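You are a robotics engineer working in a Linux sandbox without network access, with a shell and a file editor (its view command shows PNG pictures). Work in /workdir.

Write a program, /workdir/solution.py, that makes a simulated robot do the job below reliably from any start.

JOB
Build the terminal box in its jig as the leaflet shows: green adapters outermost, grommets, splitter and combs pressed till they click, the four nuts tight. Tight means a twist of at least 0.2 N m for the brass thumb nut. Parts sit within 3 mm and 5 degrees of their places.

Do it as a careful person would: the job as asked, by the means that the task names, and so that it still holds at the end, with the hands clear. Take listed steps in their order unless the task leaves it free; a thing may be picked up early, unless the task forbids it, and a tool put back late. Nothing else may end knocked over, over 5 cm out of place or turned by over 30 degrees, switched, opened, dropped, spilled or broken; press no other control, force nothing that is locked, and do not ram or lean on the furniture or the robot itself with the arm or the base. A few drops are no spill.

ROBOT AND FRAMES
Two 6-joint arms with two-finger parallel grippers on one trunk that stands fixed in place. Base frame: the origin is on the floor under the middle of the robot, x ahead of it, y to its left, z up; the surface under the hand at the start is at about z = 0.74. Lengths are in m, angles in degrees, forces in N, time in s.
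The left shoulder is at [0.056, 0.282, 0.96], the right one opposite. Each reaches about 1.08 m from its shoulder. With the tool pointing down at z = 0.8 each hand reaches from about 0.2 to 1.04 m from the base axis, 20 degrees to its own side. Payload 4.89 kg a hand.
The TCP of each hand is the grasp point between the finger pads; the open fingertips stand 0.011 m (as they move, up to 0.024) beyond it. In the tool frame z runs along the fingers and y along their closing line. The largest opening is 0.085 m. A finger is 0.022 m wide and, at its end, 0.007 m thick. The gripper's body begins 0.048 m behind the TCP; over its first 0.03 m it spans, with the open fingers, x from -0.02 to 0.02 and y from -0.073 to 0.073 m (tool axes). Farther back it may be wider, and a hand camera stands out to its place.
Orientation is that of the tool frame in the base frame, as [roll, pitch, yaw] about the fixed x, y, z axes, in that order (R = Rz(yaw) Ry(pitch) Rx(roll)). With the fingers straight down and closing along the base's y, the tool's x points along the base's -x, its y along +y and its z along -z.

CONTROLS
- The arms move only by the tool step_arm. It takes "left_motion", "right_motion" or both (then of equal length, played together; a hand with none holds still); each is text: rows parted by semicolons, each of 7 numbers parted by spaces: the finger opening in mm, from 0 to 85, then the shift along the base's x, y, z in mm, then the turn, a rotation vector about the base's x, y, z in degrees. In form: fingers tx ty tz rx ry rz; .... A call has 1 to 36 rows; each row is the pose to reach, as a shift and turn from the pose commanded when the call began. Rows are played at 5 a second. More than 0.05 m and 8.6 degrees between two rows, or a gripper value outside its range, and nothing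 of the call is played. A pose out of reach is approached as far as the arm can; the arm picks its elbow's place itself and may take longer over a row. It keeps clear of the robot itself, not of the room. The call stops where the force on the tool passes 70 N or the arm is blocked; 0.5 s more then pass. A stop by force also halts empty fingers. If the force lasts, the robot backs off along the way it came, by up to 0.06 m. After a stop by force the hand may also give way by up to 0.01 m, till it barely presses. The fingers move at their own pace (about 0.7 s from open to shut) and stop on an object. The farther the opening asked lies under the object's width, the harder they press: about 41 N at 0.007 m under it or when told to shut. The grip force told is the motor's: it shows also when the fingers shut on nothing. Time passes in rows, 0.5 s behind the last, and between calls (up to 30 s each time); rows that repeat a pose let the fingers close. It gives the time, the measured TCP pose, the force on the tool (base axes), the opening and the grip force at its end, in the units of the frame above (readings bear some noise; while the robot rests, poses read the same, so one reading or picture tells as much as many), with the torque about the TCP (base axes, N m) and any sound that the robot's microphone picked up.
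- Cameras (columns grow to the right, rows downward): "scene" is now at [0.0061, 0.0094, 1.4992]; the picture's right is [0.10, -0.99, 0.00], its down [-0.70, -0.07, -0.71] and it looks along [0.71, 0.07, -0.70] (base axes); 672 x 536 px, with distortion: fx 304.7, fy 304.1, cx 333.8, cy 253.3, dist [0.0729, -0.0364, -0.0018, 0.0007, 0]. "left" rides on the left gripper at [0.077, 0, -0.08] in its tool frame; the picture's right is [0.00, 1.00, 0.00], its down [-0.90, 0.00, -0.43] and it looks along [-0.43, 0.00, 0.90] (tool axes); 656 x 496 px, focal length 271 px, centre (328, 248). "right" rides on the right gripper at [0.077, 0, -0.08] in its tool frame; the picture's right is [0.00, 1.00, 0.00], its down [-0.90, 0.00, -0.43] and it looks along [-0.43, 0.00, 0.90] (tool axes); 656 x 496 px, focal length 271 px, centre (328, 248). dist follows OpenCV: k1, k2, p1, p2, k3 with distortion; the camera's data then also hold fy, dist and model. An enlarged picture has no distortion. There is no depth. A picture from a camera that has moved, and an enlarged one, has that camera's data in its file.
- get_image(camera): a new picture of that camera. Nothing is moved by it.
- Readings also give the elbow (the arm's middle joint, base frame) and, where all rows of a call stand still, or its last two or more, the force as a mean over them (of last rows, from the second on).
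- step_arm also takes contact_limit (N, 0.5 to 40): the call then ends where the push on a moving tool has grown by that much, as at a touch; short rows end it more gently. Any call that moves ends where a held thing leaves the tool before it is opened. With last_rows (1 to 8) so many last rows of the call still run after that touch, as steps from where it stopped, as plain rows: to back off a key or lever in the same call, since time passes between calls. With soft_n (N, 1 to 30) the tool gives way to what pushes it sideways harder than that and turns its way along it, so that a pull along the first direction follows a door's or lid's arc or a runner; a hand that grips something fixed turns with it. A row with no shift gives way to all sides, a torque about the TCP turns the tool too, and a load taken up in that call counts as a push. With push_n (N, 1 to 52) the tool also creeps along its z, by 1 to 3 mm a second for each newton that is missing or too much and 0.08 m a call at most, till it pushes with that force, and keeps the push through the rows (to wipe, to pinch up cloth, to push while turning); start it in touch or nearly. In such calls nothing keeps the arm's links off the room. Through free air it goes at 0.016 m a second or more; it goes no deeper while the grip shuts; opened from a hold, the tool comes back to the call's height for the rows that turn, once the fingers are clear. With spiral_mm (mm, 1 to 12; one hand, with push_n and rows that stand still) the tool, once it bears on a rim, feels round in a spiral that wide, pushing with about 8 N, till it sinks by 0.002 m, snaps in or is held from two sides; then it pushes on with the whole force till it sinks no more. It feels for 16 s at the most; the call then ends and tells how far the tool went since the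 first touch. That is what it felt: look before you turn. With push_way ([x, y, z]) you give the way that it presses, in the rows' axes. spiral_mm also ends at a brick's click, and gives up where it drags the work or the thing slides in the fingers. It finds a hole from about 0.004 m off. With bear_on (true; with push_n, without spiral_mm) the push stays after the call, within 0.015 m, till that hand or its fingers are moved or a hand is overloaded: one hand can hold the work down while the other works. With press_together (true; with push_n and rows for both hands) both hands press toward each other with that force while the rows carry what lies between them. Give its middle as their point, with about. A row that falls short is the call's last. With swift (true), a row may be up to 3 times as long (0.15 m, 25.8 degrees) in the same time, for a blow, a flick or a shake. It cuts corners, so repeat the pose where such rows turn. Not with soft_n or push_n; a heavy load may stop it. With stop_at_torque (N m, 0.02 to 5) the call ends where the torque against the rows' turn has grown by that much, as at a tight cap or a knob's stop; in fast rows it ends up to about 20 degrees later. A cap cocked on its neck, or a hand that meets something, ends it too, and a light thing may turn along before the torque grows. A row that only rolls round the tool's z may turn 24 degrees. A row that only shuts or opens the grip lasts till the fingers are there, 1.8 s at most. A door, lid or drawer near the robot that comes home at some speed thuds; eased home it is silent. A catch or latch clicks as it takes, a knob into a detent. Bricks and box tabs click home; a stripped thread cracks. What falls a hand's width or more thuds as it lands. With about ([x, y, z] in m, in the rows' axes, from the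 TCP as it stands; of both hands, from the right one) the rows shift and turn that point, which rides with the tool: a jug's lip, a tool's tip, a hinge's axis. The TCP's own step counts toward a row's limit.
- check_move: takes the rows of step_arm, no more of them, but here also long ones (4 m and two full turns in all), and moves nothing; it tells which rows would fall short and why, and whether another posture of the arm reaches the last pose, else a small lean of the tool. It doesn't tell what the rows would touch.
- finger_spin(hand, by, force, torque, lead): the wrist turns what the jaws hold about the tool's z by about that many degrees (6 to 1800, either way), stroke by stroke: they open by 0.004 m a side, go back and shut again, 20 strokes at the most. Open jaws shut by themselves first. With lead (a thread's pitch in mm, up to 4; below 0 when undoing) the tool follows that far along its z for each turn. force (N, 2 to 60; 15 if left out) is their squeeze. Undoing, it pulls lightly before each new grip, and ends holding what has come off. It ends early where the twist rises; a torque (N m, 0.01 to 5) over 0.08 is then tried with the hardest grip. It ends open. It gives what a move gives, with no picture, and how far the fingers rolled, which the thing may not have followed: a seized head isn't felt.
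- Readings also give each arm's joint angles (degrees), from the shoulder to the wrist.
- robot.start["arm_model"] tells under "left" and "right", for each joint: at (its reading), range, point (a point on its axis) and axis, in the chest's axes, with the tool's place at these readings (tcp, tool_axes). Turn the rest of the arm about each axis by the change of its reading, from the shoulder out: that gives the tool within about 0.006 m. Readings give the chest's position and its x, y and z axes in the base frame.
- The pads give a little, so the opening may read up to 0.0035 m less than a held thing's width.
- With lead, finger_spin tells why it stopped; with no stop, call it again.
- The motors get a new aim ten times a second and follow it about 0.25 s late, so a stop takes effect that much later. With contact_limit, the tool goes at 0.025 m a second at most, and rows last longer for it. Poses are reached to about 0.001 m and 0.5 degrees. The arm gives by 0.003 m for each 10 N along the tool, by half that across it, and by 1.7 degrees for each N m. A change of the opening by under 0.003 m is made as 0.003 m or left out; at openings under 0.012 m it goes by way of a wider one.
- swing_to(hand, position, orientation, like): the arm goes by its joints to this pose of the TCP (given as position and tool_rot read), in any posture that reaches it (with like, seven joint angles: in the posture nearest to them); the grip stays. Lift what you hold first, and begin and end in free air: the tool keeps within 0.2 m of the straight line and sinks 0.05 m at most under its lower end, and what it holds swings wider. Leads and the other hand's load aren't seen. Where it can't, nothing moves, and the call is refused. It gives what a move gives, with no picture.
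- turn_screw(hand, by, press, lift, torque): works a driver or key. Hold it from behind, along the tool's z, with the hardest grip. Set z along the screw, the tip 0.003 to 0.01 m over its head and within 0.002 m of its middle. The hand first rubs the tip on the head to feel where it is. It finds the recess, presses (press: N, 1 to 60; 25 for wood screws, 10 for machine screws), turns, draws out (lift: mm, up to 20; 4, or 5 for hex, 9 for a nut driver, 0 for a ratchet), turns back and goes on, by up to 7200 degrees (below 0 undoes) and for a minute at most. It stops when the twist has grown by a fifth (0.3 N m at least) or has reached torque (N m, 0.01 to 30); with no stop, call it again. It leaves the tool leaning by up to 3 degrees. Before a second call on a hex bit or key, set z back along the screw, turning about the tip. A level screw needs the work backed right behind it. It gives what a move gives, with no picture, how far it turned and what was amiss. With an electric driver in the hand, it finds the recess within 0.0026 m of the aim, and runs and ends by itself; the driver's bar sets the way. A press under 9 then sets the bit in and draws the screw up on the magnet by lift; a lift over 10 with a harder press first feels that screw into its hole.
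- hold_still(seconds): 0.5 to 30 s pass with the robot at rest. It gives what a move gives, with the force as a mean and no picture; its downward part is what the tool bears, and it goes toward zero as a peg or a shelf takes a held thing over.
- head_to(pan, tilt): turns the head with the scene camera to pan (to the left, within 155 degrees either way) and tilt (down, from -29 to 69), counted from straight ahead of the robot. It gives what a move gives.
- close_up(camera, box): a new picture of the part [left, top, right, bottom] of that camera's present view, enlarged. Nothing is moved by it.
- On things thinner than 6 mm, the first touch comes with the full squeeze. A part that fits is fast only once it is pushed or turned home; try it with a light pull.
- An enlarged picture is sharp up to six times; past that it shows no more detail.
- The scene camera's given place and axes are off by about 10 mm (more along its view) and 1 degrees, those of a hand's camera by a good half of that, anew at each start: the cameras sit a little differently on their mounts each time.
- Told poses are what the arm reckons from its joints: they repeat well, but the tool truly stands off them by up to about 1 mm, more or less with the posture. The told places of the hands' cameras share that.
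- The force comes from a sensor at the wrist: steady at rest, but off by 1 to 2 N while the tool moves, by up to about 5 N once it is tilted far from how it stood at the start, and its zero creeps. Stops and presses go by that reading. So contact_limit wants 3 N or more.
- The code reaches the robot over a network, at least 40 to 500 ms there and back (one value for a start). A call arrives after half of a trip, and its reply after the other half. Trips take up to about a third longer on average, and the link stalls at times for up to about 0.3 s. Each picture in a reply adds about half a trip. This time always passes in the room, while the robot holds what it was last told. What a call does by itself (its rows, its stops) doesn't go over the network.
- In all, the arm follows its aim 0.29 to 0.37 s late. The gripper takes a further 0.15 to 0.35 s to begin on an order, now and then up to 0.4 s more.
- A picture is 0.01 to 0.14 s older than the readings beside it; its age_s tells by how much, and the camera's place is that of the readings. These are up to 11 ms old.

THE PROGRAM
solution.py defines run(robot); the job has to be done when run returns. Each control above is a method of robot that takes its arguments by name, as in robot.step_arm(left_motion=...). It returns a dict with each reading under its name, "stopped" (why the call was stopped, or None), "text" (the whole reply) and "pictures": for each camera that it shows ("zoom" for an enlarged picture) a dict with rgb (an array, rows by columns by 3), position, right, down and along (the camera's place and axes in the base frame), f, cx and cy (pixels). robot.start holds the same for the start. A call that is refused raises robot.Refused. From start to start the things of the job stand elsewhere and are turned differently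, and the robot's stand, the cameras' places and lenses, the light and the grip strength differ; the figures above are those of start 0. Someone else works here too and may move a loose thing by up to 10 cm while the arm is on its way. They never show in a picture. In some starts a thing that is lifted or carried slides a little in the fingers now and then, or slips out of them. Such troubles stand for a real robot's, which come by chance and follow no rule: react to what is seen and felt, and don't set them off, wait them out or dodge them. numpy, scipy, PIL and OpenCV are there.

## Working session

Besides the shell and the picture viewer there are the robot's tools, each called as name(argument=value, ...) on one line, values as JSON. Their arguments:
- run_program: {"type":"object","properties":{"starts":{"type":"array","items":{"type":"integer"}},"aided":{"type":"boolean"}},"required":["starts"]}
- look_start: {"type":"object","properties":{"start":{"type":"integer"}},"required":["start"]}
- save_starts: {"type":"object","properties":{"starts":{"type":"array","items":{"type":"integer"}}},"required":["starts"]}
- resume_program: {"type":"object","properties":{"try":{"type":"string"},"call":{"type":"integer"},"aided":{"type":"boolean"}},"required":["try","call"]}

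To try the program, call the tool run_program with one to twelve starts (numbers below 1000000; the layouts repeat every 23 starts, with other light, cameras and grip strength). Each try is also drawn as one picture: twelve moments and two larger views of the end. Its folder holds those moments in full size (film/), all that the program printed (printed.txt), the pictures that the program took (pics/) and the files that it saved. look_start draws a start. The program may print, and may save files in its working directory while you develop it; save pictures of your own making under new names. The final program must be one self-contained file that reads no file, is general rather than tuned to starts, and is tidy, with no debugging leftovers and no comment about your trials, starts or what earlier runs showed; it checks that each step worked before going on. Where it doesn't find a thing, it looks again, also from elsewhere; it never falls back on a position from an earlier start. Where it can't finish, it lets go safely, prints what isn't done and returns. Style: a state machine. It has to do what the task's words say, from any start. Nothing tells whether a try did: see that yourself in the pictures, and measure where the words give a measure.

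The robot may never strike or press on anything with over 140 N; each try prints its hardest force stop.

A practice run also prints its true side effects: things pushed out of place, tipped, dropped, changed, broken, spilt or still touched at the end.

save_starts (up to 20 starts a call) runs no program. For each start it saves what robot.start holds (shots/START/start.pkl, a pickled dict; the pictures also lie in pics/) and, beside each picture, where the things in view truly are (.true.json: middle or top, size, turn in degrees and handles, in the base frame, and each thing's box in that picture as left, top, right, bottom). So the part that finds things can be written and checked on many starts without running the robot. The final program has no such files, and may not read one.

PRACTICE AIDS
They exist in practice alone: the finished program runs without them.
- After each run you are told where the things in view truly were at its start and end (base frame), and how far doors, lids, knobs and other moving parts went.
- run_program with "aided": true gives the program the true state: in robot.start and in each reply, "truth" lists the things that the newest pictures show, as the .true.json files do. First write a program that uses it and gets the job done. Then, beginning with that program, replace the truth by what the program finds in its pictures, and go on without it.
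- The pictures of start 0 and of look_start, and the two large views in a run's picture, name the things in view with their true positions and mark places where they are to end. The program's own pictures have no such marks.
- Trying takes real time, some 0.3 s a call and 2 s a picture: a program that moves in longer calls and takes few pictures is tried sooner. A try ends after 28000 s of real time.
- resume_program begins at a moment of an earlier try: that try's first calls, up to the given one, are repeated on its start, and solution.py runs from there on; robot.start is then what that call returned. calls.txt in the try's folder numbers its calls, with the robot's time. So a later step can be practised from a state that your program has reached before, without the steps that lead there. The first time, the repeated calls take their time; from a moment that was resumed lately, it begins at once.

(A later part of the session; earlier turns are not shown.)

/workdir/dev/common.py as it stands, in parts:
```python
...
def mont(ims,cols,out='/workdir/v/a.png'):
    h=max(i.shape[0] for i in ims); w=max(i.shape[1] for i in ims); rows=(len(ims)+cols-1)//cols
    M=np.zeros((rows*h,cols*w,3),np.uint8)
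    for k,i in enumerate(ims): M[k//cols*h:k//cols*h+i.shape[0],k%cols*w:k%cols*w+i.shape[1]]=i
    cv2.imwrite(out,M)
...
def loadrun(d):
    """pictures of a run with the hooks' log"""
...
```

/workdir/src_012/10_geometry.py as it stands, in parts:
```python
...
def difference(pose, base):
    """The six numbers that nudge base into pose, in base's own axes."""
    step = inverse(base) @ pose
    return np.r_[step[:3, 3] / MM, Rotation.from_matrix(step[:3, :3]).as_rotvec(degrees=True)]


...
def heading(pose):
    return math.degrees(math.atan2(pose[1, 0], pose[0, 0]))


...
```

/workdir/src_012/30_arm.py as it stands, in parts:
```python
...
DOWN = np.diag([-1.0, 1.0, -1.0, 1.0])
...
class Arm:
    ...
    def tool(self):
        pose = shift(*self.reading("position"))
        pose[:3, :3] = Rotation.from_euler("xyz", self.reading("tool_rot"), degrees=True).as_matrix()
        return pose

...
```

```bash
cd /workdir && cat src/45_measuring.py src/50_job.py
```

```text
# ---------------------------------------------------------------------------------------------------------------------
# Measuring the housing, the cameras and the parts
# ---------------------------------------------------------------------------------------------------------------------

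HOUSING_OUTLINE = Shape([solid / MM for solid in HOUSING.solids[:8] + HOUSING.solids[-4:] + JIG.solids], spacing=50)


def world_sight(arm, picture, shape, pose, screens):
    """A sight of a shape that the six numbers shift along the base's axes and turn about its own middle."""
    back, middle = inverse(picture.tool @ arm.mount), carry(pose, shape.middle)
    return Sight(picture, shape, lambda x: back @ about(middle, nudge(x)) @ pose, screens)


def moved(shape, pose, x):
    return about(carry(pose, shape.middle), nudge(x)) @ pose


def spot_housing(arm, picture):
    """The likeliest pose of the housing in a picture of the whole table, with the share of its edges that were found."""
    hand = [(finger_shape(round(picture.opening)), inverse(arm.mount))]
    overview, best = Overview(picture, picture.tool @ arm.mount, arm.table_colour, hand), (0.0, None)
    for patch, shares in overview.patches(narrowest=80):
        overlap, pose = patch.best_match(HOUSING_OUTLINE, np.eye(4), TABLE, range(0, 180, 10))
        for yaw in (0, 180) if overlap > 0.55 and shares["pale"] > 0.4 else ():
            guess = pose @ turn("z", yaw)
            found = fit([world_sight(arm, picture, HOUSING, guess, hand)], [10, 10, 6, 1, 1, 4], (12, 6, 3, 1.5))
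            if found.support * overlap > best[0] and found.seen > 1000:
                pose_found = moved(HOUSING, guess, found.x)
                best = (found.support * overlap, shift(*pose_found[:2, 3], TABLE) @ turn("z", heading(pose_found)))
    return best


def sight_housing(picture, guess, hand):
    """The housing's pose in the camera's frame, from one picture and many first guesses."""
    back = inverse(picture.tool @ MOUNT)
    rough, fine = [Sight(picture, shape, lambda x: back @ guess @ nudge(x), hand) for shape in (ROUGH_HOUSING, HOUSING)]
    spread = [15, 15, 15, 1, 1, 3]
    starts = [np.r_[offset, 0, 0, 0] for offset in itertools.product((-10, 0, 10), repeat=3)]
    fits = sorted((fit([rough], spread, (10, 5, 2.5), start) for start in starts), key=lambda one: -one.evidence)
    return fine.pose(max((fit([fine], spread, (3, 1.5, 0.7), one.x) for one in fits[:3]), key=lambda one: one.evidence).x)


def fit_mount(pictures, guess):
    """The camera's place on the hand and the housing's pose, from pictures of the housing that also show the fingers.

    Also tells whether the edges of both were found in all the pictures.
    """
    def housing_at(x):
        return shift(*guess[:2, 3], TABLE) @ turn("z", heading(guess)) @ nudge([*x[6:9], 0, 0, x[9]])

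    def in_camera(tool, x):
        return inverse(tool @ MOUNT @ nudge(x[:6])) @ housing_at(x)

    def misfit(x):
        return np.concatenate([x / spread] + [difference(in_camera(picture.tool, x), view) for picture, view in zip(pictures, views)])

    hand = [(finger_shape(round(pictures[0].opening)), inverse(MOUNT))]
    spread = np.array([5, 5, 9, 0.7, 0.7, 0.7, 10, 10, 0.5, 2])
    views = [sight_housing(picture, guess, hand) for picture in pictures]
    start = least_squares(misfit, np.zeros(10), loss="soft_l1").x
    fingers = Shape(pads(pictures[0].opening), spacing=1.0)
    sights = [Sight(picture, fingers, lambda x: inverse(MOUNT @ nudge(x[:6]))) for picture in pictures]
    sights += [Sight(picture, HOUSING, functools.partial(in_camera, picture.tool), hand) for picture in pictures]
    found = fit(sights, spread, (2, 1.5, 1, 0.5, 0.5), start)
    sure = found.supports[:len(pictures)].mean() > 0.53 and found.supports.min() > 0.38 and abs(found.x[8]) < 2.5
    return MOUNT @ nudge(found.x[:6]), housing_at(found.x), sure


def fit_loose(bench, arm, thing, pictures, guesses):
    """The pose, near one of the guesses, of a thing on the table, and the share of its edges found in the last picture."""
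    shape = thing.kind.shape
    others = [other for other in bench.loose
              if other is not thing and np.linalg.norm(other.middle - thing.middle) < other.kind.shape.radius + 0.1]
    screens = [bench.screens(arm, picture, others) for picture in pictures]
    fits = []
    for guess in guesses:
        sights = [world_sight(arm, picture, shape, guess, hiding) for picture, hiding in zip(pictures, screens)]
        spread = [4, 4, 0.3, 0, 0, 0 if thing.kind.round and abs(guess[2, 2]) > 0.9 else 6]
        fits.append((fit(sights, spread, (3, 2, 1, 0.5) if len(pictures) == 1 else (1.5, 1, 0.5)), guess))
    most = max(found.evidence for found, _ in fits)
    found, guess = next(one for one in fits if one[0].evidence > most - 5)
    return moved(shape, guess, found.x), found.supports[-1]


def likely_poses(thing):
    """The thing's pose and its rivals; those of a small thing also turned by quarters, which its outline hardly shows."""
    turns = (0, 180, 90, 270) if thing.kind.shape.radius < 0.04 else (0,)
    return [about(carry(pose, thing.kind.shape.middle), turn("z", angle)) @ pose for pose in [thing.pose, *thing.rivals] for angle in turns]


def fit_held(arm, picture):
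    """The pose of the arm's load in the tool's frame, and the share of its edges that were found.

    One picture tells little of depth, so the part is taken to be as deep as it was gripped unless it has clearly slid.
    """
    held, screens = arm.load.pose, [(finger_shape(round(picture.opening)), inverse(arm.mount))]
    sight = Sight(picture, arm.load.kind.shape, lambda x: inverse(arm.mount) @ nudge(x) @ held, screens)
    firm = fit([sight], [0.7, 0.4, 0.1, 0.5, 0.3, 0.5], (1.5, 1, 0.5))
    loose = fit([sight], [3, 0.5, 3, 1.5, 6, 1.5], (4, 2, 1, 0.5))
    found = loose if abs(firm.x[0]) > 1.0 or loose.support > firm.support + 0.12 else firm
    return nudge(found.x) @ held, found.support


def fit_seated(bench, arm, picture, shape, seat):
    """How a built-in part lies against its seat, as six numbers, and the share of its edges that were found."""
    sight = world_sight(arm, picture, shape, seat, bench.screens(arm, picture))
    found = fit([sight], [0.5, 0.5, 3, 1, 1, 1], (3, 2, 1, 0.5))
    return found.x, found.support


def fit_housing(bench, arm, picture):
    """The housing's pose as this arm sees it from here; where too little of it shows, the pose as it was known."""
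    screens = [screen for screen in bench.screens(arm, picture) if screen[0] is not HOUSING]
    found = fit([world_sight(arm, picture, HOUSING, bench.housing, screens)], [0.7, 0.7, 0.5, 0, 0, 0.1], (1.5, 1, 0.5))
    return moved(HOUSING, bench.housing, found.x) if found.support > 0.3 and found.seen > 300 else bench.housing


# ---------------------------------------------------------------------------------------------------------------------
# The job, as a state machine
# ---------------------------------------------------------------------------------------------------------------------

State = enum.Enum("State", "SURVEY CALIBRATE NEXT SEARCH AIM PICK STAGE INSERT PRESS THREAD CHECK TIGHTEN RECOVER LEAVE END")
SURE = 0.35
TORQUE = 0.3
MOST_TRIES = 24
SLACK = {None: 0.0015, "press": 0.0026, "thread": 0.0075}
SURVEY_VIEWS = [("left", 0.79, 0.45), ("right", 0.79, -0.1), ("left", 0.79, 0.15), ("right", 0.75, -0.3), ("left", 0.72, 0.65)]


class Job:
    """Each state is a method that does one thing, checks it, and names the next state."""

    def __init__(self, robot):
        self.link, self.bench = Link(robot), Bench()
        self.left, self.right = self.arms = [Arm(self.link, side) for side in ("left", "right")]
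        self.arm, self.housings, self.surveyed = self.left, {}, []
        self.steps, self.slack = list(STEPS), [step for step in STEPS if step.finish == "thread"]
        self.plan = self.thing = self.overhead = self.seat = self.short = self.lost_at = None
        self.tries = 0

    @property
    def step(self):
        return self.steps[0]

    @property
    def kinds(self):
        return list(dict.fromkeys(step.kind for step in self.steps))

    def run(self):
        state = State.SURVEY
        while state is not State.END:
            if state in (State.SEARCH, State.AIM, State.RECOVER):
                self.tries += 1
                state = state if self.tries <= MOST_TRIES else State.LEAVE
            try:
                state = getattr(self, state.name.lower())()
            except Mishap as mishap:
                print(f"{state.name}: {mishap}")
                state = State.END if state is State.LEAVE else State.RECOVER

    def use(self, arm):
        """Sends the other arm out of the way."""
        if arm is not self.arm:
            self.go(self.arm.home)
        self.arm, self.bench.housing = arm, self.housings.get(arm, self.bench.housing)
        return arm

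    def preferred(self):
        return sorted(self.arms, key=lambda arm: arm is not self.arm)

    def go(self, goal, opening=None):
        if goal is None:
            raise Mishap(f"the {self.arm.side} arm can't reach there")
        self.arm.asked = opening or self.arm.asked
        self.arm.travel(goal, self.bench.leaflet)

    def survey(self):
        best = (0.0, None)
        for number, (side, x, y) in enumerate(SURVEY_VIEWS):
            arm = self.use(getattr(self, side))
            self.go(tool_pose([x, y, 1.16]))
            picture = arm.look()
            arm.table_colour = table_colour(picture)
            self.surveyed.append((arm, picture))
            best = max(best, spot_housing(arm, picture), key=lambda one: one[0])
            if number and best[0] > 0.3:
                self.bench.housing = best[1]
                return State.CALIBRATE
        print("The housing wasn't found.")
        return State.LEAVE

    def calibrate(self):
        for arm in (self.right, self.left):
            self.use(arm)
            pictures = []
            for roll in (0, 95, -95):
                self.go(arm.viewpoint(self.bench.housing[:3, 3], 0.25, roll))
                pictures.append(arm.look())
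            arm.mount, self.bench.housing, support = fit_mount(pictures, self.bench.housing)
            self.housings[arm] = self.bench.housing
            self.surveyed += [(arm, picture) for picture in pictures]
        self.bench.find_leaflet(self.surveyed)
        for arm, picture in self.surveyed:
            self.bench.notice(arm, picture, self.kinds)
        return State.NEXT

    def next(self):
        if not self.steps:
            return State.TIGHTEN if self.slack else State.LEAVE
        things = [thing for thing in self.bench.loose if thing.kind is self.step.kind]
        for thing in sorted(things, key=lambda one: (not one.upright, one.score < 0.6, np.linalg.norm(one.middle - self.arm.tool[:3, 3]))):
            self.plan = self.bench.plan(self.arms, thing, self.step)
            if self.plan:
                return State.AIM
        return State.SEARCH

    def search(self):
        """Looks over the table, first where a part was lost, till all parts of the kind that is needed have shown."""
        kind, bench = self.step.kind, self.bench
        views = [(getattr(self, side), tool_pose([x, y, 1.1])) for side, x, y in SURVEY_VIEWS]
        if self.lost_at is not None:
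            views = [(self.arm, self.arm.viewpoint(self.lost_at, 0.28, roll)) for roll in (0, 120)] + views
        self.lost_at = None
        for arm, view in views:
            self.use(arm)
            self.go(view, 85)
            picture = arm.look()
            bench.notice(arm, picture, self.kinds, any_rest=True)
            bench.notice(arm, picture, [kind], any_rest=True, masked=bench.loose)
            if sum(thing.kind is kind for thing in bench.loose) >= sum(step.kind is kind for step in self.steps):
                break
        return State.NEXT

    def aim(self):
        """Looks at the thing from above, measures it, and plans again from what that shows."""
        arm, kind, expected = self.use(self.plan.arm), self.step.kind, self.plan.thing.middle
        self.go(arm.viewpoint(expected, 0.17 + 0.6 * kind.shape.radius, arm.posture(self.plan.thing.pose @ self.plan.grip).roll), 85)
        self.bench.notice(arm, arm.look(), self.kinds, any_rest=True)
        things = [thing for thing in self.bench.loose if thing.kind is kind and np.linalg.norm(thing.middle - expected) < 0.03]
        if not things:
            return State.NEXT
        self.thing = thing = min(things, key=lambda one: np.linalg.norm(one.middle - expected))
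        self.overhead = arm.look(thing.middle, kind.shape.radius + 0.008)
        pose, support = fit_loose(self.bench, arm, thing, [self.overhead], likely_poses(thing))
        if support < SURE:
            thing.score = 0.5
            return State.NEXT
        thing.pose = self.bench.standing(kind, pose).pose
        self.plan = self.bench.plan(self.preferred(), thing, self.step)
        if not self.plan:
            return State.NEXT
        return State.PICK if self.plan.arm is arm else State.AIM

    def pick(self):
        plan, arm, thing, shape = self.plan, self.arm, self.thing, self.step.kind.shape
        grasp = plan.thing.pose @ plan.grip
        above = max(0.012, carry(thing.pose, shape.corners)[:, 2].max() + 0.006 - lowest(hand_shape(round(plan.opening)), grasp))
        self.go(raised(grasp, above), plan.opening)
        near = arm.look(thing.middle, shape.radius + 0.008)
        pose, support = fit_loose(self.bench, arm, thing, [self.overhead, near], [thing.pose])
        if support < SURE:
            raise Mishap(f"the {thing.kind.name} isn't where it was")
        grasp = pose @ inverse(thing.pose) @ grasp
        thing.pose = pose
        arm.move(raised(grasp, above))
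        if arm.lower(raised(grasp, 0.0005), 6) > 0.002:
            raise Mishap(f"the fingers met something on their way to the {thing.kind.name}")
        arm.move(grasp)
        arm.fingers(plan.width - 8)
        if not plan.width - 3 < arm.opening < plan.width + 2:
            arm.release(plan.opening)
            raise Mishap(f"the {thing.kind.name} isn't between the fingers")
        error = difference(arm.tool, grasp)
        arm.load = Thing(thing.kind, nudge(-error * [1, 0, 1, 0, 1, 0]) @ inverse(plan.grip))
        self.bench.loose.remove(thing)
        arm.rise(0.015)
        return State.INSERT if plan.final else State.STAGE

    def stage(self):
        """Sets the part down on the table, feeling for the table's top."""
        plan, arm = self.plan, self.arm
        down = plan.goal @ inverse(arm.load.pose)
        self.go(raised(down, 0.02))
        arm.lower(raised(down, -0.001), 4)
        arm.release(plan.opening)
        self.bench.loose.append(self.bench.standing(self.step.kind, plan.goal))
        arm.rise()
        return State.NEXT

    def insert(self):
        """Measures the held part against the housing, and lowers it into its seat."""
        plan, arm, step, shape = self.plan, self.arm, self.step, self.step.kind.shape
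        depth, slack = step.entry - step.seat[2, 3], SLACK[step.finish]
        self.go(raised(plan.goal, depth + 0.012) @ inverse(arm.load.pose))
        self.seat = fit_housing(self.bench, arm, arm.look()) @ inverse(self.bench.housing) @ plan.goal
        arm.load.pose, support = fit_held(arm, arm.look(carry(arm.tool, arm.load.middle), shape.radius + 0.005))
        if support < SURE:
            raise Mishap(f"the {step.kind.name} has shifted in the fingers")
        seated = self.seat @ inverse(arm.load.pose)
        arm.move(raised(seated, depth + 0.004))
        self.link.heard = ""
        self.short = arm.lower(seated, 8)
        if self.short > slack:
            arm.push(12, 3, **(dict(spiral_mm=2.5) if self.short > depth - 0.003 else {}))
            self.short = arm.tool[2, 3] - seated[2, 3]
        if self.short > slack:
            raise Mishap(f"the {step.kind.name} doesn't go in")
        arm.release(plan.width + RELEASE)
        return {None: State.CHECK, "press": State.PRESS, "thread": State.THREAD}[step.finish]

    def press(self):
        """Presses on the part with the shut fingers, harder and harder till it clicks."""
        arm, shape = self.arm, self.step.kind.shape
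        top = gripping(carry(self.seat, [0, 0, shape.high[2]]), heading(arm.tool @ DOWN) + 90, 0, 0)
        arm.rise(shape.high[2] + 0.005)
        arm.fingers(0)
        arm.move(raised(top, self.short + 0.004))
        self.short = arm.lower(top, 5)
        for force in (20, 35, 52) if self.short < 0.005 else ():
            arm.push(force, 2)
            if "snap" in self.link.heard:
                break
        return State.CHECK

    def spin(self, by, **options):
        reply = self.link.call("finger_spin", hand=self.arm.side, by=by, force=20, lead=1, **options)
        self.arm.asked = self.arm.opening
        return reply["fingers rolled"], reply["stopped"]

    def thread(self):
        """Runs the nut down, but not onto the cover: a single tight nut would lever its far side off the studs."""
        self.arm.fingers(self.plan.opening)
        self.arm.move(raised(self.seat @ self.plan.grip, 0.004), stride=0.01)
        left = 1440
        while left > 60:
            rolled, stopped = self.spin(left)
            left -= rolled
            if stopped or not rolled:
                break
        return State.CHECK

    def check(self):
        arm, shape = self.arm, self.step.kind.shape
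        arm.rise()
        self.go(arm.viewpoint(carry(self.seat, shape.middle), 0.17 + 0.6 * shape.radius, arm.posture(arm.tool).roll), 85)
        off, support = fit_seated(self.bench, arm, arm.look(carry(self.seat, shape.middle), shape.radius + 0.008), shape, self.seat)
        if self.step.finish != "thread":
            self.bench.built.append((shape, self.step.seat))
        self.steps.pop(0)
        self.tries = 0
        return State.NEXT

    def tighten(self):
        """Tightens the next nut. As that shifts the cover, a nut that has turned far is tried again after the others."""
        step = self.slack[0]
        nut = Thing(step.kind, self.bench.housing @ step.seat)
        plan = self.bench.seating(self.preferred(), nut, step)
        if not plan:
            raise Mishap("a nut is out of reach")
        arm = self.use(plan.arm)
        grasp = raised(self.bench.housing @ step.seat @ plan.grip, 0.001)
        self.go(raised(grasp, 0.02), plan.opening)
        if arm.lower(grasp, 6) > 0.002:
            raise Mishap("the fingers met something on their way to a nut")
        rolled, stopped = self.spin(900, torque=TORQUE)
        arm.rise()
        self.tries += 1
        if stopped:
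            self.slack = self.slack[1:] + [step] * (rolled > 60 or "torque asked" not in stopped)
        return State.NEXT if self.tries < MOST_TRIES else State.LEAVE

    def recover(self):
        """Frees the hand. A part that is still held is put back to be taken afresh; one that is lost is looked for."""
        arm = self.arm
        if arm.load:
            arm.fingers(arm.asked)
            if arm.empty:
                self.lost_at, arm.load = np.r_[arm.tool[:2, 3], TABLE], None
        arm.rise()
        if arm.load:
            self.plan = self.plan._replace(goal=self.plan.thing.pose, final=False)
            return State.STAGE
        if len(self.housings) < len(self.arms):
            return State.SURVEY
        return State.NEXT if self.lost_at is None else State.SEARCH

    def leave(self):
        arm = self.arm
        for step in self.steps:
            print(f"Not done: the {step.kind.name} isn't built in.")
        if self.slack:
            print(f"Not done: {len(self.slack)} of the nuts may not be tight.")
        if arm.load:
            arm.lower(raised(arm.tool, max(TABLE - arm.corners(arm.tool)[:, 2].min(), -0.07)), 4)
            arm.release(arm.opening + 8)
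        arm.rise()
        self.go(arm.home)
        return State.END


def run(robot):
    Job(robot).run()
```

```bash
cd /workdir && cat dev/hooks.py dev/common.py dev/sum.py dev/calls.py dev/show.py dev/t_plan.py; ls dev runs start0 start0/pics
```

```text
# ---- development hooks (not part of the final program) ----
import pickle as _pickle
import time as _time
import traceback as _tb


class _Spy:
    def __init__(self, robot):
        self._r, self.start, self.Refused, self.log, self.n = robot, robot.start, robot.Refused, [], 0
        self.last = robot.start

    def __getattr__(self, name):
        def call(**k):
            r = getattr(self._r, name)(**k)
            self.n += 1
            if "left_position" in r:
                self.last = r
            e = dict(n=self.n, call=name, args=k, reply={a: b for a, b in r.items() if a != "pictures"},
                     where=[f.name for f in _tb.extract_stack()[:-1]][-6:],
                     state={a: b for a, b in self.last.items() if a.startswith(("left_", "right_"))})
            for c, p in (r.get("pictures") or {}).items():
                e["pic"] = {a: b for a, b in p.items() if a != "rgb"}
            self.log.append(e)
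            if "left_position" in r and (r.get("stopped") or name == "finger_spin" or "push_n" in k or "sound" in r["text"] or "heard" in r["text"]):
                h = k.get("hand") or ("left" if "left_motion" in k else "right")
                extra = [l for l in r["text"].split("\n") if not l.startswith(("left", "right", "chest", "head ", "clock"))]
                note("   ", name, [a for a in k if "motion" not in a], "z %.1f" % (r[h + "_position"][2] * 1000 - 740), "F", r[h + "_force"], "op %.1f" % (r[h + "_opening"] * 1000), " ".join(extra).split("; the commanded")[0].replace("the force on the tool changed by as much as was asked", "touch")[:400])
            return r
        return call


_run = run
_spy = None
_notes = []
_trace = open("trace.txt", "w")


def note(*a):
    print("[%d]" % (_spy.n if _spy else 0), *[np.round(v, 2) if isinstance(v, (float, np.ndarray)) else v for v in a], file=_trace, flush=True)


_fit = fit
_loose = []


def fit(sights, spread, reaches=(4, 2, 1, 0.5), start=None):
    r = _fit(sights, spread, reaches, start)
    who = _tb.extract_stack()[-2].name
    if who == "fit_loose" and len(sights) == 1:
        _loose.append((r.evidence, r.support))
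    elif who not in ("spot_housing", "<genexpr>"):
        note("    ", who, r.x.round(1), "ev %d" % r.evidence, "sup", r.supports if len(sights) > 1 else "%.2f" % r.support, int(r.seen))
    _notes.append(dict(n=_spy.n, who=who, x=r.x, support=r.support, pts=[(s.picture.n, s.project(r.x).astype(np.float32)) for s in sights]))
    return r


_init = Picture.__init__


def _pinit(self, *a):
    _init(self, *a)
    self.n = _spy.n


Picture.__init__ = _pinit


def _wrap(name):
    f = getattr(Job, name)

    def g(self):
        t = _time.process_time()
        if name not in ("next",):
            note(name.upper(), self.step.kind.name if self.steps else "", self.arm.side, "t=%.0f" % _spy.last.get("clock", 0))
        try:
            _notes.append(dict(n=_spy.n, who="state", name=name, housing=self.bench.housing, mounts=[a.mount for a in self.arms], colours=[a.table_colour for a in self.arms], top=self.bench.top,
                               loose=[(t.kind.name, t.pose, t.score) for t in self.bench.loose], left=len(self.steps), held=self.arm.load and self.arm.load.pose))
            return f(self)
        except Mishap as m:
            note("MISHAP", m)
            raise
        finally:
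            p = self.plan
            if _loose:
                note("    sup", *["%d(%d)" % (e, 100 * v) for e, v in sorted({(round(e), round(v, 1)): (e, v) for e, v in _loose}.values(), reverse=True)[:4]])
                _loose.clear()
            if name in ("next", "aim") and p:
                T = p.thing.pose @ p.grip
                note("    plan", p.arm.side, "final" if p.final else "stage", p.thing.middle[:2] * 1000, "->", p.goal[:2, 3] * 1000, "tilt %d roll %d->%d w %.1f op %.1f" % (tilt(T @ DOWN), p.arm.posture(T).roll, p.arm.posture(p.goal @ p.grip).roll, p.width, p.opening), "cpu %.1f" % (_time.process_time() - t))
            if name == "calibrate":
                note("    things", " ".join("%s%d" % (t.kind.name[:3], t.score * 100) for t in self.bench.loose), self.bench.housing[:3, 3] * 1000, heading(self.bench.housing), [difference(l[1], self.bench.housing) for l in self.bench.leaflet])
            if name in ("insert", "press"):
                note("    short %.2f" % (getattr(self, "short", 0) * 1000), [e["reply"][self.arm.side + "_force"] for e in _spy.log if "contact_limit" in e["args"]][-1])
    setattr(Job, name, g)


if 'ALLKINDS':
    _all = list(STEPS)
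    Job.kinds = property(lambda self: list(dict.fromkeys(s.kind for s in _all if s.kind.name not in {t.kind.name for t in STEPS} - {t.kind.name for t in self.steps})))

for _s in State:
    if hasattr(Job, _s.name.lower()):
        _wrap(_s.name.lower())


def run(robot):
    global _spy
    np.set_printoptions(suppress=True, linewidth=200, precision=2)
    _spy = _Spy(robot)
    try:
        _run(_spy)
    finally:
        _pickle.dump(dict(log=_spy.log, notes=_notes, truth=robot.start.get("truth")), open("log.pkl", "wb"))
import pickle,glob,sys
for f in sorted(glob.glob('/workdir/src/*.py')): exec(compile(open(f).read(),f,'exec'))
np.set_printoptions(suppress=True,linewidth=200,precision=3)
N=np.eye(4); N[:3,:3]=np.array([[0,-0.90255,-0.43058],[1,0,0],[0,-0.43058,0.90255]]); N[:3,3]=[0.077,0,-0.08]
def camT(p):
    R=np.c_[p['right'],p['down'],p['along']]; u,s,vt=np.linalg.svd(R); T=np.eye(4); T[:3,:3]=u@vt; T[:3,3]=p['position']; return T
def load(path):
    L=pickle.load(open(path,'rb')); out=[]
    for l in L:
        p=Picture(l['pic'],l['tool'],l['opening']); p.cam=camT(l['pic']); p.tag=l['tag']; p.hand=l['hand']; out.append(p)
    return out
def draw(sights,x,scale=2):
    im=cv2.resize(sights[0].picture.rgb[:,:,::-1],None,fx=scale,fy=scale,interpolation=cv2.INTER_CUBIC)
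    for s in sights:
        s.choose(x)
        for u,v in (s.project(x)+0.5)*scale-0.5: cv2.circle(im,(int(u*16),int(v*16)),14,(255,0,255),-1,cv2.LINE_AA,4)
    return im
def mont(ims,cols,out='/workdir/v/a.png'):
    h=max(i.shape[0] for i in ims); w=max(i.shape[1] for i in ims); rows=(len(ims)+cols-1)//cols
    M=np.zeros((rows*h,cols*w,3),np.uint8)
    for k,i in enumerate(ims): M[k//cols*h:k//cols*h+i.shape[0],k%cols*w:k%cols*w+i.shape[1]]=i
    cv2.imwrite(out,M)
def ortho(p,Tco,z,x0,x1,y0,y1,res):
    """x to the right, y up; mm in the object's frame"""
    K=np.array([[p.focal,0,p.centre[0]],[0,p.focal,p.centre[1]],[0,0,1]])
    A=np.array([[res,0,x0],[0,-res,y1],[0,0,z],[0,0,1000]])/1000
    return cv2.warpPerspective(p.rgb[:,:,::-1],K@(Tco@A)[:3],(int((x1-x0)/res),int((y1-y0)/res)),flags=cv2.INTER_CUBIC|cv2.WARP_INVERSE_MAP,borderMode=cv2.BORDER_CONSTANT)
def grid(im,x0,x1,y0,y1,res,step=10):
    im=im.copy(); o=im.copy()
    for x in np.arange(np.ceil(x0/step)*step,x1,step):
        u=int(round((x-x0)/res)); cv2.line(o,(u,0),(u,im.shape[0]),(0,0,255),1); cv2.putText(im,'%d'%x,(u+2,12),0,0.4,(0,0,200),1)
    for y in np.arange(np.ceil(y0/step)*step,y1,step):
        v=int(round((y1-y)/res)); cv2.line(o,(0,v),(im.shape[1],v),(0,0,255),1); cv2.putText(im,'%d'%y,(2,v-2),0,0.4,(0,0,200),1)
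    return cv2.addWeighted(im,0.75,o,0.25,0)
def toolpose(s,h):
    T=np.eye(4); T[:3,:3]=Rotation.from_euler('xyz',s[h+'_tool_rot'],degrees=True).as_matrix(); T[:3,3]=s[h+'_position']; return T
def loadrun(d):
    """pictures of a run with the hooks' log"""
    D=pickle.load(open(d+'/log.pkl','rb'))
    files=[f for f in sorted(glob.glob(d+'/pics/*.png'),key=lambda f:int(f.split('/')[-1].split('_')[0])) if not f.split('/')[-1].startswith('000_')]
    es=[e for e in D['log'] if 'pic' in e]; out=[]
    assert len(es)==len(files),(len(es),len(files))
    for e,f in zip(es,files):
        h=e['args']['camera']
        if h=='scene': continue
        p=Picture(dict(e['pic'],rgb=cv2.imread(f)[:,:,::-1].copy()),toolpose(e['state'],h),e['state'][h+'_opening']*1000)
        p.hand=h;p.n=e['n'];p.truth=e['reply'].get('truth');p.file=f;p.where=e['where'];p.cam=camT(e['pic']); out.append(p)
    return out
PAL=np.array([[200,150,110],[255,255,255],[0,0,0],[255,0,0],[0,200,0],[0,255,255],[0,140,255],[0,0,255]],np.uint8)
def tintview(p,table): return PAL[tint_map(p,table)]
# sum.py RUN... : one line a step, with only the telling numbers
import sys,glob,re
for r in sys.argv[1:]:
  for d in sorted(glob.glob(f'/workdir/runs/{r}*')):
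    print('==',d.split('/')[-1]); line=''
    for l in open(d+'/trace.txt'):
        n,rest=l.rstrip().split(' ',1); w=rest.split()
        if not w: continue
        if w[0]=='AIM': line+=' A'
        elif w[0] in('SEARCH','RECOVER','STAGE','LEAVE'): line+=' '+w[0][:3]+(n if w[0]!='STAGE' else '')
        elif w[0]=='TIGHTEN': line+=' T'
        elif w[0]=='MISHAP': line+=' !!'+n+' '.join(w[1:])[:90]+'!!'
        elif w[0]=='CHECK': kind=' '.join(w[1:-2])[:9]+' '+w[-2][0]
        elif w[0]=='sup': line+=w[1]
        elif w[0]=='short': line+=' sh'+w[1][:-1]
        elif w[0]=='fit_loose': line+=' p'+re.findall(r'0\.(\d+)\s*\]',rest)[-1].ljust(2,'0') if re.findall(r'0\.(\d+)\s*\]',rest) else ' p0'
        elif w[0] in('fit_held','fit_housing','fit_seated'):
            x=[float(v) for v in rest[rest.index('[')+1:rest.index(']')].split()]; s=float(w[-2]) if w[-3]=='sup' else 0
            if w[0]=='fit_held':
                line+=' h%d'%(s*100)+('(%.1f %.1f %.0f)'%(x[0],x[2],x[4]) if abs(x[0])>1.2 or abs(x[2])>2 or abs(x[4])>3 else '')
            elif w[0]=='fit_housing': line+=' H%d'%(s*100)+('(%.1f %.1f %.1f)'%tuple(x[:3]) if max(map(abs,x))>.8 else '')
            else: print(n,kind,line,'= %d z%.1f'%(s*100,x[2])+(' xy%.1f,%.1f'%(x[0],x[1]) if max(abs(x[0]),abs(x[1]))>1 else '')+(' tilt%.0f'%max(abs(x[3]),abs(x[4])) if max(abs(x[3]),abs(x[4]))>1.5 else '')); line=''
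        elif w[0]=='finger_spin': line+=' %s%s'%(rest.split('rolled: ')[1].split('.')[0],'!' if 'stopped' in rest else '')
        elif w[0]=='step_arm':
            if 'spiral' in rest: line+=' SPIRAL'
            elif 'push_n' in rest: line+=' P'
            if 'heard' in rest: line+='<'+rest.split('heard: ')[1][:12]+'>'
    print('  ',line)
# calls.py RUN a b : readings of calls a..b
import pickle,sys,numpy as np
np.set_printoptions(suppress=True,precision=1,linewidth=200)
D=pickle.load(open(f'/workdir/runs/{sys.argv[1]}/log.pkl','rb'))
H=[n['housing'] for n in D['notes'] if n['who']=='state'][-1][:3,3].copy(); H[2]=0.74
for e in D['log'][int(sys.argv[2])-1:int(sys.argv[3])]:
    if 'left_position' not in e['reply']: print(e['n'],e['call']); continue
    h=e['args'].get('hand') or ('left' if 'left_motion' in e['args'] else 'right'); r=e['reply']
    print(e['n'],[w for w in e['where'] if w not in('g','play','play_freely','run','call')][-2:],(np.array(r[h+'_position'])-H)*1000,'F',r[h+'_force'],'T',r[h+'_torque'],'op %.1f'%(r[h+'_opening']*1000),r[h+'_grasp_force'],str(r['stopped'] or '').split('hand): ')[-1][:60],r.get('heard') or '',{k:v for k,v in r.items() if not k.startswith(('left','right','chest','head','text','clock','stopped','truth','heard'))} or '')
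# show.py RUN n1 n2 ... : pictures (by call number) with the last fit's points drawn
exec(open('/workdir/dev/common.py').read())
d=glob.glob('/workdir/runs/'+sys.argv[1]+'*')[0]; D=pickle.load(open(d+'/log.pkl','rb'))
files=[f for f in sorted(glob.glob(d+'/pics/*.png'),key=lambda f:int(f.split('/')[-1].split('_')[0])) if not f.split('/')[-1].startswith('000_')]
F=dict(zip([e['n'] for e in D['log'] if 'pic' in e],files)); ims=[]
args=sys.argv[2:]; sc=1.0; cols=2; raw=False; gam=1
for a in args:
    if a.startswith('s'): sc=float(a[1:]); continue
    if a.startswith('c'): cols=int(a[1:]); continue
    if a=="raw": raw=True; continue
    if a.startswith("g"): gam=float(a[1:]); continue
    n=min(F,key=lambda k:abs(k-int(a))); im=cv2.resize(cv2.imread(F[n]),None,fx=sc,fy=sc,interpolation=cv2.INTER_AREA)
    im=(255*(im/255.)**gam).astype(np.uint8)
    fits=[x for x in D['notes'] if 'pts' in x and any(k==n for k,_ in x['pts'])]
    if fits and not raw:
        last=[x for x in fits if x['n']==fits[-1]['n']]; b=max(last,key=lambda x:x['support']) if last[0]['who']!='fit_mount' else last[-1]
        for k,pts in b['pts']:
            if k==n:
                for u,v in (pts+0.5)*sc-0.5: cv2.circle(im,(int(u*16),int(v*16)),12,(255,0,255),-1,cv2.LINE_AA,4)
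    cv2.putText(im,str(n),(4,16),0,0.55,(0,0,255),2); ims.append(im)
mont(ims,cols)
# t_plan.py STARTS : plans all steps from the benches seen in run 012
exec(open('/workdir/dev/common.py').read())
import time
def bench_of(run,k=0):
    D=pickle.load(open(f'/workdir/runs/{run}/log.pkl','rb')); n=[n for n in D['notes'] if n['who']=='state' and n['name']=='next'][k]
    b=Bench(); b.housing=n['housing']; b.top=n['top']; b.loose=[Thing(KINDS[a],p,sc) for a,p,sc in n['loose'] if sc>0.55]
    b.leaflet=[(LEAFLET,b.housing@shift(0,0.245))]
    return b
arms=[Arm(None,h) for h in('left','right')]
def chain(b,t,st,n=5):
    w=''
    for k in range(n):
        pl=b.plan(arms,t,st)
        if t in b.loose: b.loose.remove(t)
        if not pl: return w+'NONE'
        if pl.final: return w+pl.arm.side[0].upper()
        w+=pl.arm.side[0]+'%d>%d/%d,'%(tilt(pl.thing.pose@pl.grip@DOWN),tilt(pl.goal@pl.grip@DOWN),np.linalg.norm(carry(pl.goal,st.kind.shape.middle)-t.middle)*100)
        t=b.standing(st.kind,pl.goal); b.loose.append(t)
    return w+'LOOP'
if __name__=='__main__':
  for s in sys.argv[1:]:
    b=bench_of('012_start'+s); o=[]; worst=0
    for st in STEPS:
        th=sorted([t for t in b.loose if t.kind is st.kind],key=lambda t:(not t.upright,t.score<0.6)); t0=time.process_time()
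        w=st.kind.name[:3]+':'+(chain(b,th[0],st) if th else '-')
        worst=max(worst,time.process_time()-t0)
        b.built.append((st.kind.shape,st.seat))
        if not w.endswith((':L',':-')): o.append(w)
    print(s,'%.1fs'%worst,' '.join(o),flush=True)
dev:
ba.py
ba2.py
ba3.py
bench0.pkl
bench1.pkl
bench10.pkl
bench11.pkl
bench2.pkl
bench3.pkl
bench4.pkl
bench5.pkl
bench6.pkl
bench7.pkl
bench8.pkl
bench9.pkl
cal0.py
cal1.py
calls.py
cams0.pkl
common.py
ed.py
edges.py
fing.py
hooks.py
house.py
house2.py
hposes.pkl
lib0.py
lv.py
p5.py
parts.py
show.py
side.py
sum.py
survey.py
survey2.py
survey3.py
t_cal.py
t_plan.py
t_survey.py
tri.py
truth.pkl
tune.py
v1.py

runs:
002_start0
003_start0
004_start0
005_start0
006_start0
006_start1
006_start10
006_start11
006_start2
006_start3
006_start4
006_start5
006_start6
006_start7
006_start8
006_start9
007_start0
008_start0
009_start0
010_start0
011_start1
011_start8
012_start10
012_start11
012_start12
012_start13
012_start2
012_start3
012_start4
012_start5
012_start6
012_start7
012_start8
012_start9

start0:
pics

start0/pics:
000_left.json
000_left.png
000_right.json
000_right.png
000_scene.json
000_scene.png
```

```bash
cd /workdir && ls runs/011_start1 runs/011_start1/film | head -40; python3 dev/sum.py 012_start4 012_start10 012_start11 011_start1
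```

```text
runs/011_start1:
calls.txt
film
film.png
log.pkl
pics
printed.txt
solution.py
trace.txt

runs/011_start1/film:
00_0s.png
01_51s.png
02_119s.png
03_169s.png
04_238s.png
05_332s.png
06_515s.png
07_709s.png
08_929s.png
09_1125s.png
10_1463s.png
11_1759s.png
== 012_start4
[76] grommet l  A100(80) p64 STA A111(72) p72 STA A80(81) p83 H48 h62 h66 sh1.0 P P<snap> sh1.5 = 80 z0.9
[137] grommet l  A-22(34) A-18(39) A89(70) A60(68) p81 STA A68(77) p01 !![109]the grommet isn't where it was!! REC[109] A A69(70) p81 H44 h65 h64 sh1.2 P P<snap> sh1.4 = 79 z0.3
[160] green ada r  A157(82) p82 H51 h77 h78 sh0.9 = 77 z0.8
[181] blue adap l  A115(69) p78 H44 h72 h73 sh0.4 = 71 z0.4
[200] blue adap l  A52(49) p69 H43 h72 h69 sh-0.2 = 72 z0.1
[221] green ada r  A153(81) p86 H48 h81 h81 sh0.1 = 81 z0.7
[241] capsule l  A73(72) p69 H43 h73 h74 sh-0.1 = 84 z0.7
[284] splitter l  SEA[241] A13(49) p49 STA A26(60) p72 H38 h65 h63(-2.3 1.6 3) sh1.2 P P<snap> sh1.2 = 62 z1.8 tilt3
[305] white cas l  A371(76) p75 H43(0.4 -1.0 0.4) h76 h76 sh0.0 = 81 z0.6
[332] comb l  A153(84) p82 H42(0.4 -1.0 0.2) h72 h75 sh1.7 P P<snap> sh2.6 = 88 z0.4
[351] yellow ca l  A254(73) p73 H45 h74 h74 sh-0.0 = 81 z0.7
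[377] comb l  A192(87) p86 H46(0.9 -0.5 0.3) h77 h81 sh1.5 P P<snap> sh2.1 = 81 z0.2
[426] lid l  A235(85) p83 !![388]the lid has slipped out of the fingers!! REC[388] SEA[390] A246(86) p85 STA A229(85) p71 H43(0.5 -1.0 0.2) h73 h77 sh-0.0 = 88 z1.0
[450] gasket r  A869(69) p65 H44 h73 h73 sh1.0 = 80 z1.3
[470] cover l  A824(75) p67 H33 h74 h74 sh0.7 = 75 z1.0
    LEA[470]
== 012_start10
[75] grommet l  A86(63) p62 STA A86(65) p68 STA A95(82) p79 H53 h65 h70 sh1.6 P P<snap> sh1.6 = 84 z1.7
[128] grommet l  A102(71) p79 STA A93(81) p79 !![100]the grommet has slipped out of the fingers!! sh1.6 REC[100] SEA[102] A101(83) p77 H48 h67 h70(-1.8 0.9 2) sh1.0 P<snap> sh1.2 = 83 z1.0
[148] green ada l  A139(77) p80 H49 h77 h78 sh0.4 = 75 z0.6
[168] blue adap l  A82(57) p75 H48 h77 h77 sh0.5 = 76 z0.9
[189] blue adap l  A64(51) p74 H47 h76 h75 sh0.2 = 77 z0.8
[227] green ada l  A119(68) p74 STA A112(69) p78 H47 h76 h77 SPIRAL sh0.5 = 78 z0.7
[247] capsule l  A78(74) p78 H44 h76 h76 sh0.1 = 87 z0.5
[286] splitter l  A149(71) p77 STA A37(62) p74 H43 h60 h62(-2.7 2.0 3) sh1.2 P P<snap> sh0.9 = 69 z-1.9 tilt5
[305] white cas l  A454(83) p67 H43 h77 h77 sh0.2 = 80 z0.8
[378] comb l  A196(87) p02 !![311]the comb isn't where it was!! REC[311] A A184(87) p83 H45(0.3 -1.1 0.2) h67 h78(-0.3 2.8 -1) SPIRAL !![330]the comb doesn't go in!! sh4.4 REC[330] STA !![333]the comb has slipped out of the fingers!! REC[333] SEA[335] A190(89) p90 H48 h77 h80 sh1.6 P P<snap> sh2.5 = 89 z0.5
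[397] yellow ca l  A420(81) p78 H46 h77 h77 sh0.2 = 85 z0.9
    SEA[397] SEA[411] SEA[425] SEA[441] SEA[455] SEA[469] SEA[483] SEA[497] SEA[511] SEA[526] SEA[542] SEA[556] SEA[572] SEA[586] SEA[600] SEA[614] SEA[628] SEA[643] SEA[659] SEA[674] SEA[689] SEA[703] SEA[719] SEA[733] LEA[747]
== 012_start11
[74] grommet l  A133(68) p58 STA A79(72) p82 STA A95(84) p86 H55 h68 h71 sh1.2 P P<snap> sh1.1 = 85 z-0.1
[114] grommet l  A87(69) p66 STA A94(83) p81 H51 h60 h71 sh1.5 P P<snap> sh1.4 = 82 z0.5
[201] green ada l  A129(75) p81 STA A94(62) p02 !![139]the green adapter isn't where it was!! REC[139] A A148(80) p83 STA A85(59) p76 H52 h70 h77 SPIRAL !![175]the green adapter doesn't go in!! sh1.6 REC[175] STA A91(60) p76 H51 h74 h76 sh0.9 = 72 z0.5
[220] blue adap l  A131(74) p80 H45 h73 h73 sh-0.2 = 77 z0.0
[240] blue adap l  A145(77) p78 H50 h72 h72 SPIRAL sh0.7 = 79 z0.8
[278] green ada l  A115(68) p79 STA A138(76) p78 H46 h76 h77 sh-0.0 = 81 z0.5
[297] capsule l  A92(80) p79 H46 h74 h76 sh0.1 = 87 z0.5
[341] splitter l  A91(64) p68 STA A39(62) p75 H45 h69 h66(-2.3 1.1 3) SPIRAL sh0.7 P<snap> sh1.0 = 52 z-3.9
[360] white cas l  A501(85) p83 H45 h81 h82 sh-0.3 = 88 z0.2
[387] comb l  A170(85) p85 H50 h77 h84 sh1.9 P P<snap> sh2.1 = 89 z0.1
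[422] yellow ca l  A521(87) p81 !![399]the yellow cassette has slipped out of the fingers!! sh2.1 REC[399] SEA[401] A530(88) p83 H49 h79 h79 sh0.2 = 88 z0.4
    A197(90) p86 !![433]the comb has slipped out of the fingers!! sh0.2 REC[433] SEA[435] SEA[456] SEA[470] SEA[484] SEA[500] SEA[515] SEA[529] SEA[543] SEA[558] SEA[572] SEA[586] SEA[600] SEA[615] SEA[630] SEA[645] SEA[661] SEA[676] SEA[691] SEA[706] SEA[720] SEA[734] SEA[750] LEA[764]
== 011_start1
[63] grommet l  A76(69) p59 STA h70 h80(0.5 -2.7 2) A98(86) p87 h64 h67(-1.4 0.9 2) H54 P sh1.5 P P<snap> sh1.6 = 86 z0.6
[105] grommet l  A102(68) p47 STA h68 h83(-1.8 1.2 1) A100(81) p83 h65 h68 H48 P sh1.0 P<snap> sh1.0 = 83 z0.4
[124] green ada l  A100(63) p79 h74 h75 H48 sh0.5 = 78 z0.7
[144] blue adap r  A151(77) p80 h76 h77 H50 sh0.5 = 71 z0.7
[164] blue adap r  A124(71) p82 h72 h72 H49 sh0.0 = 73 z0.5
[201] green ada r  A151(84) p78 STA h78 h78 A112(68) p77 h71 h71 H45 sh0.4 = 79 z1.4
[221] capsule l  A83(78) p81 h73 h74 H47(0.9 -0.0 0.1) sh0.4 = 86 z1.0
[281] splitter l  A92(63) p65 STA h61 h63 A132(68) p74 STA h55 h48(-2.7 4.1 3) A33(66) p72 h48 h50(-2.4 1.9 4) H44 sh1.7 P P<snap> sh0.8 = 68 z-2.2 tilt4
[300] white cas l  A467(82) p74 h80 h80 H49 sh0.0 = 87 z0.4
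[326] comb l  A173(85) p89 h74 h78 H43 sh1.6 P P<snap> sh2.2 = 89 z0.3
[345] yellow ca l  A439(81) p85 h73 h73 H50(1.1 -0.4 0.4) sh-0.0 = 82 z0.6
[370] comb l  A107(80) p89 h76 h80 H46 sh2.3 P<snap> sh2.4 = 90 z0.3
[407] lid l  A278(90) p63 STA h83 h86 A253(87) p72 h76 h76 H50 sh0.5 = 90 z1.1
[427] gasket l  A800(67) p70 h77 h81(-0.8 2.6 -1) H47(1.3 -0.3 -0.3) sh0.0 = 82 z0.7 xy-1.1,-0.3
[449] cover l  A915(79) p70 h76 h76 H0 sh0.4 = 80 z0.7
[472] nut l  A84(71) p74 h82 h84 H42 sh6.4 1060 380 = 79 z2.2
[496] nut l  A101(79) p82 h81 h84 H41 sh5.8 1040 400 = 80 z1.5
[521] nut l  A82(74) p79 h81 h83 H38 sh6.0 1040 400 = 77 z1.5
[545] nut l  A75(70) p79 h81 h82 H44 sh5.7 1060 380 = 72 z2.7
    T 771! T 726! T 726! T 720! T 8! T 14! T 0! T 0! LEA[577]
```

View /workdir/start0/pics/000_scene.png

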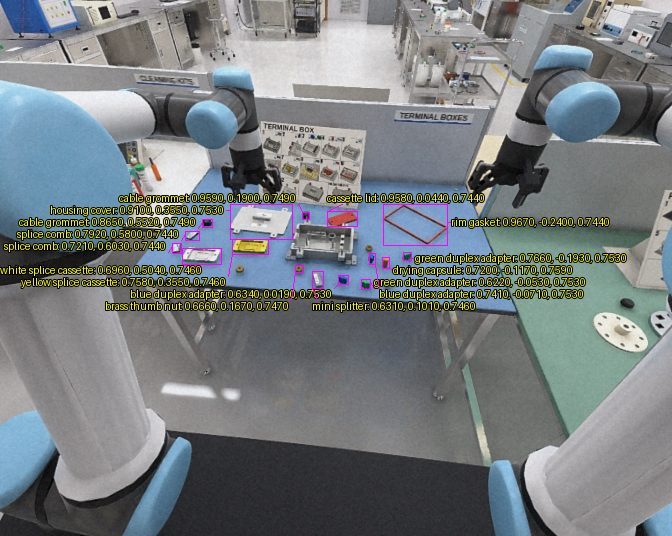

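```bash
cd /workdir && export OMP_NUM_THREADS=1 && cat > /tmp/d.py <<'E'
exec(open('/workdir/dev/common.py').read())
P=loadrun('/workdir/runs/012_start11')
Q=[p for p in P if p.n>430 and p.n<530]
for p in Q: print(p.n,p.hand,p.tool[:3,3].round(4),round(heading(p.tool@DOWN),2),end=' | ')
def same(a,b): return a.hand==b.hand and np.linalg.norm(a.tool[:3,3]-b.tool[:3,3])<0.003
pairs=[(a,b) for a in Q for b in Q if a.n<b.n and same(a,b) and abs(a.tool[1,3]-0.15)<0.01]
a,b=pairs[0]
print(a.n,b.n,difference(a.tool,b.tool))
d=np.linalg.norm(cv2.GaussianBlur(a.smooth-b.smooth,(0,0),1.0),axis=2)
print(np.percentile(d,[50,90,99,99.9]), np.median(a.smooth/b.smooth,axis=(0,1)))
mont([a.rgb[:,:,::-1],np.repeat(np.clip(d*10,0,255).astype(np.uint8)[...,None],3,2),Q[0].rgb[:,:,::-1],Q[1].rgb[:,:,::-1]],2)
E
python3 /tmp/d.py
```

```text
437 left [0.841 0.261 0.931] -11.6 | 440 left [0.826 0.256 0.931] -131.5 | 443 left [0.79 0.45 1.1 ] 0.1 | 446 right [ 0.79 -0.1   1.1 ] 0.0 | 449 left [0.79 0.15 1.1 ] 0.1 | 453 right [ 0.75 -0.3   1.1 ] 0.0 | 456 left [0.72  0.65  1.099] 0.1 | 458 left [0.79 0.45 1.1 ] 0.1 | 461 right [ 0.79 -0.1   1.1 ] 0.0 | 464 left [0.789 0.15  1.1  ] 0.1 | 467 right [ 0.75 -0.3   1.1 ] 0.0 | 470 left [0.72  0.651 1.1  ] 0.1 | 472 left [0.789 0.449 1.101] 0.2 | 475 right [ 0.79 -0.1   1.1 ] 0.0 | 478 left [0.79 0.15 1.1 ] -0.3 | 481 right [ 0.75 -0.3   1.1 ] 0.0 | 484 left [0.719 0.65  1.1  ] 0.2 | 486 left [0.79 0.45 1.1 ] -0.2 | 489 right [ 0.79  -0.1    1.099] -0.1 | 492 left [0.79  0.151 1.1  ] -0.2 | 496 right [ 0.751 -0.3    1.101] -0.1 | 500 left [0.72 0.65 1.1 ] 0.2 | 502 left [0.79 0.45 1.1 ] 0.2 | 505 right [ 0.79 -0.1   1.1 ] -0.1 | 508 left [0.789 0.15  1.1  ] 0.2 | 511 right [ 0.75 -0.3   1.1 ] -0.1 | 515 left [0.72 0.65 1.1 ] 0.2 | 517 left [0.79 0.45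 1.1 ] -0.3 | 520 right [ 0.79  -0.1    1.099] 0.4 | 523 left [0.789 0.15  1.099] -0.3 | 526 right [ 0.75 -0.3   1.1 ] -0.1 | 529 left [0.72 0.65 1.1 ] 0.1 | 449 464 [-0.302 -0.198 -0.499  0.3    0.4    0.001]
[11.327 15.607 43.961 68.843] [0.966 0.967 0.967]
```

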